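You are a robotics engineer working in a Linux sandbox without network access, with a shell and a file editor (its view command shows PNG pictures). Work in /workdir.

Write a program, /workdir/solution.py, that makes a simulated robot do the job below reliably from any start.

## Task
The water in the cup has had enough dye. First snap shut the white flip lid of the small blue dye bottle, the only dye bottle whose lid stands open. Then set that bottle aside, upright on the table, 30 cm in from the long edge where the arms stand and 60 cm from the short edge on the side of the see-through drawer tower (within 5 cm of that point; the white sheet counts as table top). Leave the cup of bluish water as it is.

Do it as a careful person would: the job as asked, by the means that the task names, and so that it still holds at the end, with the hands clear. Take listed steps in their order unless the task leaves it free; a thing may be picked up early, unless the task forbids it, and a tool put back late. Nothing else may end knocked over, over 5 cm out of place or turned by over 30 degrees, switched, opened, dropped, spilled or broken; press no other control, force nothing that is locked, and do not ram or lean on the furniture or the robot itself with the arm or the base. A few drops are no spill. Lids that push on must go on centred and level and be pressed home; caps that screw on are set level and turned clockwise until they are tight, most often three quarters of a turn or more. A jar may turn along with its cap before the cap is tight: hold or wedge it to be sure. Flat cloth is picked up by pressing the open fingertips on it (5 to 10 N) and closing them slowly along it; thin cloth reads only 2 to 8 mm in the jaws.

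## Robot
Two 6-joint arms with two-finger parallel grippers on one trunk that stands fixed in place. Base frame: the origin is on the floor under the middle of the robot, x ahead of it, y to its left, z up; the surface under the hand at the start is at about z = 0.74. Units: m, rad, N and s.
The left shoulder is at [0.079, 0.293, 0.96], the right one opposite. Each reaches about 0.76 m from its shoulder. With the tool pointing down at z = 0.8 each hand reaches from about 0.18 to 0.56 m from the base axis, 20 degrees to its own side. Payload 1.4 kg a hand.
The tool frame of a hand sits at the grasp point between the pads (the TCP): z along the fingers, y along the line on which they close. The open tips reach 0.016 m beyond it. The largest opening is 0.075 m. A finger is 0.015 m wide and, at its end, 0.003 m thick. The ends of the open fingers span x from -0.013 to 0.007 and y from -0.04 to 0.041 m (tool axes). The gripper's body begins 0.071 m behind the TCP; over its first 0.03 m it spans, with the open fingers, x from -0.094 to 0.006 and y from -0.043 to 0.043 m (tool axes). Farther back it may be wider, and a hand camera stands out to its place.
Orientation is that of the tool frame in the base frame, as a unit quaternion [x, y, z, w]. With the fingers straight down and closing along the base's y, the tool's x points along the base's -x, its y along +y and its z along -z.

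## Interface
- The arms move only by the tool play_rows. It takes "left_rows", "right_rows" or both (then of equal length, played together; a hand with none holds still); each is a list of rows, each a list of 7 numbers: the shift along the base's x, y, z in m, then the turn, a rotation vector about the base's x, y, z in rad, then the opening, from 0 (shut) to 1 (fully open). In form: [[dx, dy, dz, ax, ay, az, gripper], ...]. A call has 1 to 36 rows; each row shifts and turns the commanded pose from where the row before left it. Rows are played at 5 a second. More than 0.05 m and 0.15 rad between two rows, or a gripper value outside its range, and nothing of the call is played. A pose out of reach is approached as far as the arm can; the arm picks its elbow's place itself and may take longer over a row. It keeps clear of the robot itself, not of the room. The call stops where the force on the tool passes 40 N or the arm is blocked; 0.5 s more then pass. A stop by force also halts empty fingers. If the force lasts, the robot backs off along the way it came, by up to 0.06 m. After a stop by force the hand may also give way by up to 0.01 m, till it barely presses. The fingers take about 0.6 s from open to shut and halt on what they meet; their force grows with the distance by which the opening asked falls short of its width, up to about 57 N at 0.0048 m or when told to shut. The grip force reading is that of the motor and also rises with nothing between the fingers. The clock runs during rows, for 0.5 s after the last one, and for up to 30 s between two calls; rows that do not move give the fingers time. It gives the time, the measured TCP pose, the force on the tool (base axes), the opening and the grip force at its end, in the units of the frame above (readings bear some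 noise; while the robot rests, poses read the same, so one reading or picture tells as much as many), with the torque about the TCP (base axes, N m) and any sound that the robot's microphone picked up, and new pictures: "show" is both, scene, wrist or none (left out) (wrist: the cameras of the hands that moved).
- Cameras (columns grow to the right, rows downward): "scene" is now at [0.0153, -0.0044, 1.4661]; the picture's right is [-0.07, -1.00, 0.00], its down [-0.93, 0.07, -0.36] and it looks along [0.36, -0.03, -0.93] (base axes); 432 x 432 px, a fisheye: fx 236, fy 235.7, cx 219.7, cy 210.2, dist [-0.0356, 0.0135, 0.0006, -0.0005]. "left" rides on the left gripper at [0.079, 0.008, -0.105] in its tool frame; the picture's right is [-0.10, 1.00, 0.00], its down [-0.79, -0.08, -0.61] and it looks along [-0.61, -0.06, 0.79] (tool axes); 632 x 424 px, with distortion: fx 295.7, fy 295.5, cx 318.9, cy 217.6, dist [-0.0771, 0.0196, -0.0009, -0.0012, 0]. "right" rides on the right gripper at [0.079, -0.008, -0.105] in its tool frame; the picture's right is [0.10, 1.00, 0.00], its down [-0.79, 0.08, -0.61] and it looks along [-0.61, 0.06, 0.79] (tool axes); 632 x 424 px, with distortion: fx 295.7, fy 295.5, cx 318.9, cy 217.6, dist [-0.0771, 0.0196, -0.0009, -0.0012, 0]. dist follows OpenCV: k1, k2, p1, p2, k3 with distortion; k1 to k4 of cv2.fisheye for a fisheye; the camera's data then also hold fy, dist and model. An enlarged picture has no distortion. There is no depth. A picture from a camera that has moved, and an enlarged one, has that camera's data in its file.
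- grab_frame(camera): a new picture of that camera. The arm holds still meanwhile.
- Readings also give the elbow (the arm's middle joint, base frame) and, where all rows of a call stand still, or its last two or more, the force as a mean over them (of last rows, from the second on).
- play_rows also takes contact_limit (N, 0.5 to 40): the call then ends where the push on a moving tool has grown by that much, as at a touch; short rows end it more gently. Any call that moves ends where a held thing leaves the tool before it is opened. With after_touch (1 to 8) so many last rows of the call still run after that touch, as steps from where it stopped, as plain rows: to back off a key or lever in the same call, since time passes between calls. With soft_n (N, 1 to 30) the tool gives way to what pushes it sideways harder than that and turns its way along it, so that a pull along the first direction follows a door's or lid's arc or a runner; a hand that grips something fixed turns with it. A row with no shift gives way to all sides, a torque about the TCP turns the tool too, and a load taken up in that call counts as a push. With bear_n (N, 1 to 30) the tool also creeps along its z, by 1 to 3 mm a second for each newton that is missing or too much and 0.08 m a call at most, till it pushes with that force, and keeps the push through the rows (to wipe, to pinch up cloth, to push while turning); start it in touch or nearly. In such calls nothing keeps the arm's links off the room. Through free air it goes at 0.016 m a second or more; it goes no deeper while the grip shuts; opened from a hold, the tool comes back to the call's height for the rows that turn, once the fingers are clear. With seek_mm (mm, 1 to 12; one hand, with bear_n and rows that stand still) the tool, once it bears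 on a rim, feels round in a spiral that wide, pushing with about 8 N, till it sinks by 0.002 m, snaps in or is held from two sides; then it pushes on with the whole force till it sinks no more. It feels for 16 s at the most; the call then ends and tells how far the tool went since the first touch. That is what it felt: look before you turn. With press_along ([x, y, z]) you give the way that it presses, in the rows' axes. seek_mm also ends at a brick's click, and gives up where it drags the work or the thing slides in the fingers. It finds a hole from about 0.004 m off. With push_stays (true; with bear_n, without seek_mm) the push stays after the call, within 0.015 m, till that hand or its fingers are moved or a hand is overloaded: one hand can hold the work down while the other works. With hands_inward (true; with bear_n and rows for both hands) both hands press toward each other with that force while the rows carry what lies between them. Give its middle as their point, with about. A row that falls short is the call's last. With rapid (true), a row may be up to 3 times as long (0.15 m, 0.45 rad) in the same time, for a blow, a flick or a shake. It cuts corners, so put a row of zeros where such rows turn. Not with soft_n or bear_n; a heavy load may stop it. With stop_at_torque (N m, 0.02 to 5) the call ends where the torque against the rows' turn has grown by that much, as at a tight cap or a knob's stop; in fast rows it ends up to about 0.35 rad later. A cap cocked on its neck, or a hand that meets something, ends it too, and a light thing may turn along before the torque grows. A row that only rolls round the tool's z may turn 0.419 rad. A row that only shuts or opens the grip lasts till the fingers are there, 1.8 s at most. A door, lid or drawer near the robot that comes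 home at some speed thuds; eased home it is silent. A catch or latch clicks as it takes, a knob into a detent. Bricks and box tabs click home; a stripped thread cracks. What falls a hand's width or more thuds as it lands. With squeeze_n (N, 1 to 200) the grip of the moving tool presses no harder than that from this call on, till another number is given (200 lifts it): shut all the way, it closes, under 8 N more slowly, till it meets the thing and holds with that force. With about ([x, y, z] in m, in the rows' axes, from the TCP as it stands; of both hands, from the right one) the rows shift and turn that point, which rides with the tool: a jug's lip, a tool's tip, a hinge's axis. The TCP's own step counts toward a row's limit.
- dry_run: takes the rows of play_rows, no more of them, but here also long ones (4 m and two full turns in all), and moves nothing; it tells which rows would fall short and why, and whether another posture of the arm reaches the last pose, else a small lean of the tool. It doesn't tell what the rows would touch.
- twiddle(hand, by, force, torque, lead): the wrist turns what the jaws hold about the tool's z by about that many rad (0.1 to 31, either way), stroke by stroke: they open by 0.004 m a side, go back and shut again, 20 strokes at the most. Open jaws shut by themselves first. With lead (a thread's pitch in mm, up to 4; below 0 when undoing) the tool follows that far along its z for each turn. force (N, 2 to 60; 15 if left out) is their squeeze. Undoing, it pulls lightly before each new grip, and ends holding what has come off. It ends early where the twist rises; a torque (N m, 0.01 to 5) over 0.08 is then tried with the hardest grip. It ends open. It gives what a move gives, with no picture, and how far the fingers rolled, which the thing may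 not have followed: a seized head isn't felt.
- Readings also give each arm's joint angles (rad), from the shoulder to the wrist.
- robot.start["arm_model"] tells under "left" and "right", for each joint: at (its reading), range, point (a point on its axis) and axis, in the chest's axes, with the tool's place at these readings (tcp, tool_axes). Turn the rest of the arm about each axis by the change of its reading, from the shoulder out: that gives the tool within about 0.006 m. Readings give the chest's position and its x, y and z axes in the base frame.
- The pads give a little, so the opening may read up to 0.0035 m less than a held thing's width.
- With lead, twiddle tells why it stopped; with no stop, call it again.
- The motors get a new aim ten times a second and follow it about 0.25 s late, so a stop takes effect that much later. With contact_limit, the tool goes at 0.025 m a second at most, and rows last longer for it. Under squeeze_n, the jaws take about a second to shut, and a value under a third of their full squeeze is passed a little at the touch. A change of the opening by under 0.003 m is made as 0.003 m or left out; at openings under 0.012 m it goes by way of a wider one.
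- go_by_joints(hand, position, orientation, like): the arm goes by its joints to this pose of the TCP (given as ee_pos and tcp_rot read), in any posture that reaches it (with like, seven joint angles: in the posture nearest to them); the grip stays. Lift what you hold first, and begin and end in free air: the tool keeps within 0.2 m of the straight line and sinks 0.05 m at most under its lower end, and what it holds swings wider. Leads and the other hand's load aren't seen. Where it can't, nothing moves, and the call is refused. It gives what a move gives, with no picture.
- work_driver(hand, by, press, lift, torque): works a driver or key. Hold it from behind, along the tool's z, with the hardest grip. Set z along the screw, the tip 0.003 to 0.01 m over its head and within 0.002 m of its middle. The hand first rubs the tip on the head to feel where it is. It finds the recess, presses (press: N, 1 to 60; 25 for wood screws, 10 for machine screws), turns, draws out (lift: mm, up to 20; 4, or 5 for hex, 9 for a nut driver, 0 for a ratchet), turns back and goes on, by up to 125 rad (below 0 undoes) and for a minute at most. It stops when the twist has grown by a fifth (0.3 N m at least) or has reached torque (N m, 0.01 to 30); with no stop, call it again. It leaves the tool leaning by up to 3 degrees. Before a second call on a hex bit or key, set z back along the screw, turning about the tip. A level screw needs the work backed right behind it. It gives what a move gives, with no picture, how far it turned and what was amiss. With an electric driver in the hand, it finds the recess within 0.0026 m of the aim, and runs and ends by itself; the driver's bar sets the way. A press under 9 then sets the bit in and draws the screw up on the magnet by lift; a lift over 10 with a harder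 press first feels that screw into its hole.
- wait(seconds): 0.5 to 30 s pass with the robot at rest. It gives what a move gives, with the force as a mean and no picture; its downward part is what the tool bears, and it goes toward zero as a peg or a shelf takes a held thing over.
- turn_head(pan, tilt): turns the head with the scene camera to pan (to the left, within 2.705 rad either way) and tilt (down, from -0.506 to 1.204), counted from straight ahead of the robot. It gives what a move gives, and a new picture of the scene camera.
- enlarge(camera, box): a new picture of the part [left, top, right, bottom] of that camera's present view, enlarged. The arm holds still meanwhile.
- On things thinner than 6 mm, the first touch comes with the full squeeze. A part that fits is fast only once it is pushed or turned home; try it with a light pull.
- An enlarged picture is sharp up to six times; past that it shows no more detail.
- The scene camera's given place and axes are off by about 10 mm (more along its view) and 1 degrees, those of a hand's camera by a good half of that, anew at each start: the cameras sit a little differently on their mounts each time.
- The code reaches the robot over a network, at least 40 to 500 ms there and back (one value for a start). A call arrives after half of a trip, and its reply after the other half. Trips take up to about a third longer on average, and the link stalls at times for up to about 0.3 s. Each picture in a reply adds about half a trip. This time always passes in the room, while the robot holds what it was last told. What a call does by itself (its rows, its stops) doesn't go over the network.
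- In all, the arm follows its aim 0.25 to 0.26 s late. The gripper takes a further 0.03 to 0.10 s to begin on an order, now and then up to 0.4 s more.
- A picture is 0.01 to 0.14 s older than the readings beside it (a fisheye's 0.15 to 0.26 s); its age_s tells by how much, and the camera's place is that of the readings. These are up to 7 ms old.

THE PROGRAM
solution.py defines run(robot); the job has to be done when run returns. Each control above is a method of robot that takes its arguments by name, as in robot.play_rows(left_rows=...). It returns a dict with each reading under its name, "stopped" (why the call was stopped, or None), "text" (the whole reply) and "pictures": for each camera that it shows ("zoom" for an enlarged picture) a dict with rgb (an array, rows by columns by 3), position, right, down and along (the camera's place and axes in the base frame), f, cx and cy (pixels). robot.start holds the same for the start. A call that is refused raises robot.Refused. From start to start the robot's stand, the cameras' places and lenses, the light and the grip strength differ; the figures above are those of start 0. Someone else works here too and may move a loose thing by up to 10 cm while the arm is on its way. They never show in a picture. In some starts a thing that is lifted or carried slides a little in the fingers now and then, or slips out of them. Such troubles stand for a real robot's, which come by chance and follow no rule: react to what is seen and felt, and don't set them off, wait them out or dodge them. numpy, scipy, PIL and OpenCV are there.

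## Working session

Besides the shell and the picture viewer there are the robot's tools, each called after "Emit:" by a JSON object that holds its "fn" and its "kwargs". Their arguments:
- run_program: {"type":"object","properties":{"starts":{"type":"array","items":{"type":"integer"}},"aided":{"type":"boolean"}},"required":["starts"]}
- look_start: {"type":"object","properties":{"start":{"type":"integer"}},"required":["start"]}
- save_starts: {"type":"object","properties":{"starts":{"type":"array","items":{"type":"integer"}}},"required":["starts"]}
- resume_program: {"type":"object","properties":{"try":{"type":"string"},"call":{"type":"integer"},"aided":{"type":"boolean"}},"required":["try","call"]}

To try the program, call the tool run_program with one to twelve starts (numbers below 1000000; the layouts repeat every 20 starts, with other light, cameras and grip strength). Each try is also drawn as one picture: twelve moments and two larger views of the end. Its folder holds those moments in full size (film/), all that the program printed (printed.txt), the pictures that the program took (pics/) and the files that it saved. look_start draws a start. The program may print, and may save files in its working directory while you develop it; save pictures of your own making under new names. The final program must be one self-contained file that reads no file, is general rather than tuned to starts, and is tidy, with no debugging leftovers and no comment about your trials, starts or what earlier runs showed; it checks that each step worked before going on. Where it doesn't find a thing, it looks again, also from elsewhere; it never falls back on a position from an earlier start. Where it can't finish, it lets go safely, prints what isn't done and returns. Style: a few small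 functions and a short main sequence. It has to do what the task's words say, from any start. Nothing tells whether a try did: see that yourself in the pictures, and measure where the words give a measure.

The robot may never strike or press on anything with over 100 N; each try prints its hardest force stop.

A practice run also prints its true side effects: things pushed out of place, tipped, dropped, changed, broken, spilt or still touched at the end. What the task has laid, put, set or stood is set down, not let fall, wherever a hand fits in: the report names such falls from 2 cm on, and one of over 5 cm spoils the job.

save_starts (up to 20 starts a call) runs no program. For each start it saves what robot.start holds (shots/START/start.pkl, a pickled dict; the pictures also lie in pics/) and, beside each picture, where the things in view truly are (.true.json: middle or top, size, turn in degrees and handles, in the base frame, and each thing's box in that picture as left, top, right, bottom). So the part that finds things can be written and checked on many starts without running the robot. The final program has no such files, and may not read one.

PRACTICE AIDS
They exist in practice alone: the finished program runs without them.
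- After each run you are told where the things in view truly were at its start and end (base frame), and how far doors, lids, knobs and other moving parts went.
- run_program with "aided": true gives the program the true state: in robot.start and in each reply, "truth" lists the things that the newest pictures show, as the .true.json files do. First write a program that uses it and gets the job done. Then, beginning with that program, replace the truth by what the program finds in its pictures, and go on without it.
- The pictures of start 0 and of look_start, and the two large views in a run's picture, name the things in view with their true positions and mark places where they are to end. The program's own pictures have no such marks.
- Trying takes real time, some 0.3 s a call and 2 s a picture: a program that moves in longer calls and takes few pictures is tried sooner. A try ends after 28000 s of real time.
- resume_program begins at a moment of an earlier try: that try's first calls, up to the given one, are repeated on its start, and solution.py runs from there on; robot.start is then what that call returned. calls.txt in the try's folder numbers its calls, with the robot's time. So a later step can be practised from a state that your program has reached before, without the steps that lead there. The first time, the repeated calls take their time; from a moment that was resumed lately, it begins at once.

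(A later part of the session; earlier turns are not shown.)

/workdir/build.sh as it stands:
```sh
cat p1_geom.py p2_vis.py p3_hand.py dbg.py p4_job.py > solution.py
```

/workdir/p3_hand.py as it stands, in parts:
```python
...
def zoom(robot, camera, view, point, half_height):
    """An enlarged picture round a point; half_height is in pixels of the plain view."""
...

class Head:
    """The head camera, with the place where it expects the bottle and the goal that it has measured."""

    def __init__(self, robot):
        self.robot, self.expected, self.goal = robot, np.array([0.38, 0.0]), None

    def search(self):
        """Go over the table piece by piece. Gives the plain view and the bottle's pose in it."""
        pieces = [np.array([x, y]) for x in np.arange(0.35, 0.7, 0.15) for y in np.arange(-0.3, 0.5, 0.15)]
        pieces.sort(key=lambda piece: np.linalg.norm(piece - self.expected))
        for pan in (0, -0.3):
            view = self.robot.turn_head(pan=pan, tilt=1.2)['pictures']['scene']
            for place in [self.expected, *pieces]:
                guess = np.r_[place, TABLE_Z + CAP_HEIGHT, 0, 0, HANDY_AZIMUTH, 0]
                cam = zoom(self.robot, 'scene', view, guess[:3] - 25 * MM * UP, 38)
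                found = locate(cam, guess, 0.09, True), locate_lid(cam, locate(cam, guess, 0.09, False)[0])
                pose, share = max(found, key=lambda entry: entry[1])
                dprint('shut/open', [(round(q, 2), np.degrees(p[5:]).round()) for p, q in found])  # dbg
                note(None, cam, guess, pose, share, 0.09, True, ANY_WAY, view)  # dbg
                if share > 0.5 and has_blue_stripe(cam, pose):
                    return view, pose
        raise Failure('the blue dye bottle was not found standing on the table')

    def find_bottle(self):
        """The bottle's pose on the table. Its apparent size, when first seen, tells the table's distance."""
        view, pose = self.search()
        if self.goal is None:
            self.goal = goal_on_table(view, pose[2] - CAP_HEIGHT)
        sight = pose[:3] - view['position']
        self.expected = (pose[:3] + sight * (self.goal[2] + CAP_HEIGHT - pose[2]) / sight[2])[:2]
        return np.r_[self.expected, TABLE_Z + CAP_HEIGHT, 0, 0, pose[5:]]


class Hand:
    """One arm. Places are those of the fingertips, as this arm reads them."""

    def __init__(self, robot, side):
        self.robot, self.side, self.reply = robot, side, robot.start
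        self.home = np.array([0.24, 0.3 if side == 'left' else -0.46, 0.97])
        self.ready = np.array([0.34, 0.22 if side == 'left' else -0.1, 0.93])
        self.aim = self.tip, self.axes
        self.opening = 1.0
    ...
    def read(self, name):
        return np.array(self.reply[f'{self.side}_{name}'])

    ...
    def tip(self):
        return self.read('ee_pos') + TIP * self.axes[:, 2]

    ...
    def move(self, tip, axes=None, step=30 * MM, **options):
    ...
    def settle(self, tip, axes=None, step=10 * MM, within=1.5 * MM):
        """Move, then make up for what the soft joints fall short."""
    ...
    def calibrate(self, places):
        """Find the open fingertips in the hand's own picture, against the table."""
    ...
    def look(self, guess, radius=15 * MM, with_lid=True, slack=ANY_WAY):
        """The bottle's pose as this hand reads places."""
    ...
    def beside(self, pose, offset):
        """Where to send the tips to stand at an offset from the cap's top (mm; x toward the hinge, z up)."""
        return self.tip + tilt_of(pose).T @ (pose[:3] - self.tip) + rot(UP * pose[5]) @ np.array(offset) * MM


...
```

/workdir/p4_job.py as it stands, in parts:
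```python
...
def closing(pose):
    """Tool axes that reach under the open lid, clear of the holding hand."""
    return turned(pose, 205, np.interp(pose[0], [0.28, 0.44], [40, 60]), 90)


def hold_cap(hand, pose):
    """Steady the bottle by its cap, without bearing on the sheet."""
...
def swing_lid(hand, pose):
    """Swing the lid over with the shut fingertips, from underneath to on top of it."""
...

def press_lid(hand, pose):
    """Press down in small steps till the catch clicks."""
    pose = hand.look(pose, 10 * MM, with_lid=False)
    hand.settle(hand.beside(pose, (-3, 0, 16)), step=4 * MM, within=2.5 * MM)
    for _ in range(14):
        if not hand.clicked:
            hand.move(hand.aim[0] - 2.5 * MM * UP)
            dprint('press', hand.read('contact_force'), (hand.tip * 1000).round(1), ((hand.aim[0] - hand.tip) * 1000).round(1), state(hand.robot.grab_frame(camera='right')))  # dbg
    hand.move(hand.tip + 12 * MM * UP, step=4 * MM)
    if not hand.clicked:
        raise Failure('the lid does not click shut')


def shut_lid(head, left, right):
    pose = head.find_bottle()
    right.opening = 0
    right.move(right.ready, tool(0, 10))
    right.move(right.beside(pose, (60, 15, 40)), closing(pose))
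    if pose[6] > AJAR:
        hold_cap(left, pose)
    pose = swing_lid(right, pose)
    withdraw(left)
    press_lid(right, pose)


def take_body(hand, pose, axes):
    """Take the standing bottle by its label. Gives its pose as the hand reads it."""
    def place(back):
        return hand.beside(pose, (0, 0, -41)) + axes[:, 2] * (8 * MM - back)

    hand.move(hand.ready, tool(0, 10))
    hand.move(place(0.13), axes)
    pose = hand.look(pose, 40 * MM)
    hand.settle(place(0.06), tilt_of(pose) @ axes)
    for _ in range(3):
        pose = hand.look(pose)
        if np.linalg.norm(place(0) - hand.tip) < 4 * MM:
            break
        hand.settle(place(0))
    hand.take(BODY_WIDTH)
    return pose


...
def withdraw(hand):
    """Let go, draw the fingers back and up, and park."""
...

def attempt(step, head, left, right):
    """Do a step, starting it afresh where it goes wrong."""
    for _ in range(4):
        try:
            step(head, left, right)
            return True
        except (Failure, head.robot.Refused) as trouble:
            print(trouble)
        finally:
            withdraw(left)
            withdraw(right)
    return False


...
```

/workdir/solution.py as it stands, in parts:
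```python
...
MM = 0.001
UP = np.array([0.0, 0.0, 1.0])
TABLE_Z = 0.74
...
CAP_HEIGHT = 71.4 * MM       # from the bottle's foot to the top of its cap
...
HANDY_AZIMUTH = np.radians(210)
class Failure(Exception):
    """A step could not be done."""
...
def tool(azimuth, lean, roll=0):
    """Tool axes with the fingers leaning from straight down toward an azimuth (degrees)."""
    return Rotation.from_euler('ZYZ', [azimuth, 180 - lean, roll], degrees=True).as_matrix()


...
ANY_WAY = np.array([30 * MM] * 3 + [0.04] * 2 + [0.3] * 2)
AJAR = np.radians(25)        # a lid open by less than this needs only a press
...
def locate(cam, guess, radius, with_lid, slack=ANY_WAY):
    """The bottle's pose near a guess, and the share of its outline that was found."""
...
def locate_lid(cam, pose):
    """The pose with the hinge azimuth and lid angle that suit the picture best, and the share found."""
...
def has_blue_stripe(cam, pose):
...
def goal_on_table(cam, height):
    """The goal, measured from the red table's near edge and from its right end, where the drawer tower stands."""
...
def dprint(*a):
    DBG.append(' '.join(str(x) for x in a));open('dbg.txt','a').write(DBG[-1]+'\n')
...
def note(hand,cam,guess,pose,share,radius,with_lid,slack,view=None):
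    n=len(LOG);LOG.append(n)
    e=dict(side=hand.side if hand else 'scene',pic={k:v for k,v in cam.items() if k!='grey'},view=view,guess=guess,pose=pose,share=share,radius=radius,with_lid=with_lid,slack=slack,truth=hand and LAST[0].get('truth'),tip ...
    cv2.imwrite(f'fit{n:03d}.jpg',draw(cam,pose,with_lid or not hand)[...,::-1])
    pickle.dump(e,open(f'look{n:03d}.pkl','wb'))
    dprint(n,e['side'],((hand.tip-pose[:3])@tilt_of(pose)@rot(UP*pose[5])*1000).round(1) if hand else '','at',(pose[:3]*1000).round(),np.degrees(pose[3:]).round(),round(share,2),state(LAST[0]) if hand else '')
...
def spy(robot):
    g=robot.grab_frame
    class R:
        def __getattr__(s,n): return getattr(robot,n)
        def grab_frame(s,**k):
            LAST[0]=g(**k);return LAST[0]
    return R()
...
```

```bash
cd /workdir && cp solution.py old/solution_019.py && python3 - <<'EOF'
import re
p=open('p3_hand.py').read()
old=p[p.index('class Head:'):p.index('class Hand:')]
new='''class Head:
    """The head camera, with what it last knew of the bottle and the goal that it has measured."""

    def __init__(self, robot):
        self.robot, self.goal = robot, None
        self.expected, self.azimuth, self.lid_is_shut = np.array([0.38, 0.0]), HANDY_AZIMUTH, False

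    def recognise(self, cam, guess):
        """The bottle's pose in an enlarged picture, and the share of its outline that was found."""
        pose, share = locate(cam, guess, 0.09, True)
        if not self.lid_is_shut:
            open_pose, open_share = locate_lid(cam, locate(cam, guess, 0.09, False)[0])
            dprint('shut/open', round(share, 2), round(open_share, 2), np.degrees(open_pose[5:]).round())  # dbg
            if open_pose[6] > AJAR and open_share > share - 0.08:
                return open_pose, open_share
        return pose, share

    def search(self):
        """Go over the table piece by piece. Gives the plain view and the bottle's pose in it."""
        pieces = [np.array([x, y]) for x in np.arange(0.35, 0.7, 0.15) for y in np.arange(-0.3, 0.5, 0.15)]
        pieces.sort(key=lambda piece: np.linalg.norm(piece - self.expected))
        for pan in (0, -0.3):
            view = self.robot.turn_head(pan=pan, tilt=1.2)['pictures']['scene']
            for place in [self.expected, *pieces]:
                guess = np.r_[place, TABLE_Z + CAP_HEIGHT, 0, 0, self.azimuth, 0]
                cam = zoom(self.robot, 'scene', view, guess[:3] - 25 * MM * UP, 38)
                pose, share = self.recognise(cam, guess)
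                note(None, cam, guess, pose, share, 0.09, True, ANY_WAY, view)  # dbg
                if share > 0.5 and has_blue_stripe(cam, pose):
                    return view, pose
        raise Failure('the blue dye bottle was not found standing on the table')

    def find_bottle(self):
        """The bottle's pose on the table. Its apparent size, when first seen, tells the table's distance."""
        view, pose = self.search()
        if self.goal is None:
            self.goal = goal_on_table(view, pose[2] - CAP_HEIGHT)
        sight = pose[:3] - view['position']
        self.expected = (pose[:3] + sight * (self.goal[2] + CAP_HEIGHT - pose[2]) / sight[2])[:2]
        self.azimuth = pose[5]
        return np.r_[self.expected, TABLE_Z + CAP_HEIGHT, 0, 0, pose[5:]]


'''
p=p.replace(old,new)
open('p3_hand.py','w').write(p)

p=open('p4_job.py').read()
old=p[p.index('def press_lid('):p.index('def take_body(')]
new='''def press_lid(hand, pose):
    """Press down in small steps till the catch clicks or the lid gives no more."""
    pose = hand.look(pose, 10 * MM, with_lid=False)
    hand.settle(hand.beside(pose, (-3, 0, 16)), step=4 * MM, within=2.5 * MM)
    for _ in range(14):
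        if not hand.clicked and hand.tip[2] - hand.aim[0][2] < 15 * MM:
            hand.move(hand.aim[0] - 2.5 * MM * UP)
            dprint('press', hand.read('contact_force'), (hand.tip * 1000).round(1), ((hand.aim[0] - hand.tip) * 1000).round(1))  # dbg
    hand.move(hand.tip + 12 * MM * UP, step=4 * MM)


def shut_lid(head, left, right):
    """Shut the lid. It is fast once it has clicked, or if it lay flat and takes a firm press without a click."""
    pose = head.find_bottle()
    stood_open = pose[6] > AJAR
    right.opening = 0
    right.move(right.ready, tool(0, 10))
    right.move(right.beside(pose, (60, 15, 40)), closing(pose))
    if stood_open:
        hold_cap(left, pose)
    pose = swing_lid(right, pose)
    withdraw(left)
    press_lid(right, pose)
    if stood_open and not right.clicked:
        raise Failure('the lid did not click shut')
    head.lid_is_shut = True


'''
p=p.replace(old,new)
old=p[p.index('def attempt('):]
new='''def calibrate(head, left, right):
    left.calibrate([left.home, (0.3, 0.25, 0.93)])
    right.calibrate([(0.36, -0.08, 0.93), (0.4, -0.15, 0.93)])


def succeeds(robot, action, *arguments):
    try:
        action(*arguments)
        return True
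    except (Failure, robot.Refused, ValueError) as trouble:
        print(trouble)
        return False


def attempt(step, head, left, right):
    """Do a step and clear the hands; start afresh where it goes wrong."""
    for _ in range(4):
        done = succeeds(head.robot, step, head, left, right)
        for hand in (left, right):
            any(succeeds(head.robot, withdraw, hand) for _ in range(3))
        if done:
            return True
    return False


def run(robot):
    robot = spy(robot)  # dbg
    team = Head(robot), Hand(robot, 'left'), Hand(robot, 'right')
    if not (attempt(calibrate, *team) and attempt(shut_lid, *team)):
        print('Not done: the lid is not shut and the bottle is not set aside.')
    elif not attempt(set_aside, *team):
        print('Not done: the lid is shut, but the bottle is not set aside.')
'''
p=p.replace(old,new)
open('p4_job.py','w').write(p)
EOF
sh build.sh && python3 -c "import ast;ast.parse(open('solution.py').read())" && cat rep.py
```

```text
import sys,glob,re
for d in sorted(glob.glob(f'runs/{sys.argv[1]}_*'),key=lambda d:int(d.split('start')[1])):
    L=open(d+'/dbg.txt').read().split('\n')
    print('==',d,open(d+'/printed.txt').read().strip().replace('\n',' / ')[:300])
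    for l in L:
        if re.match(sys.argv[2],l):print('  ',l[:190])
```

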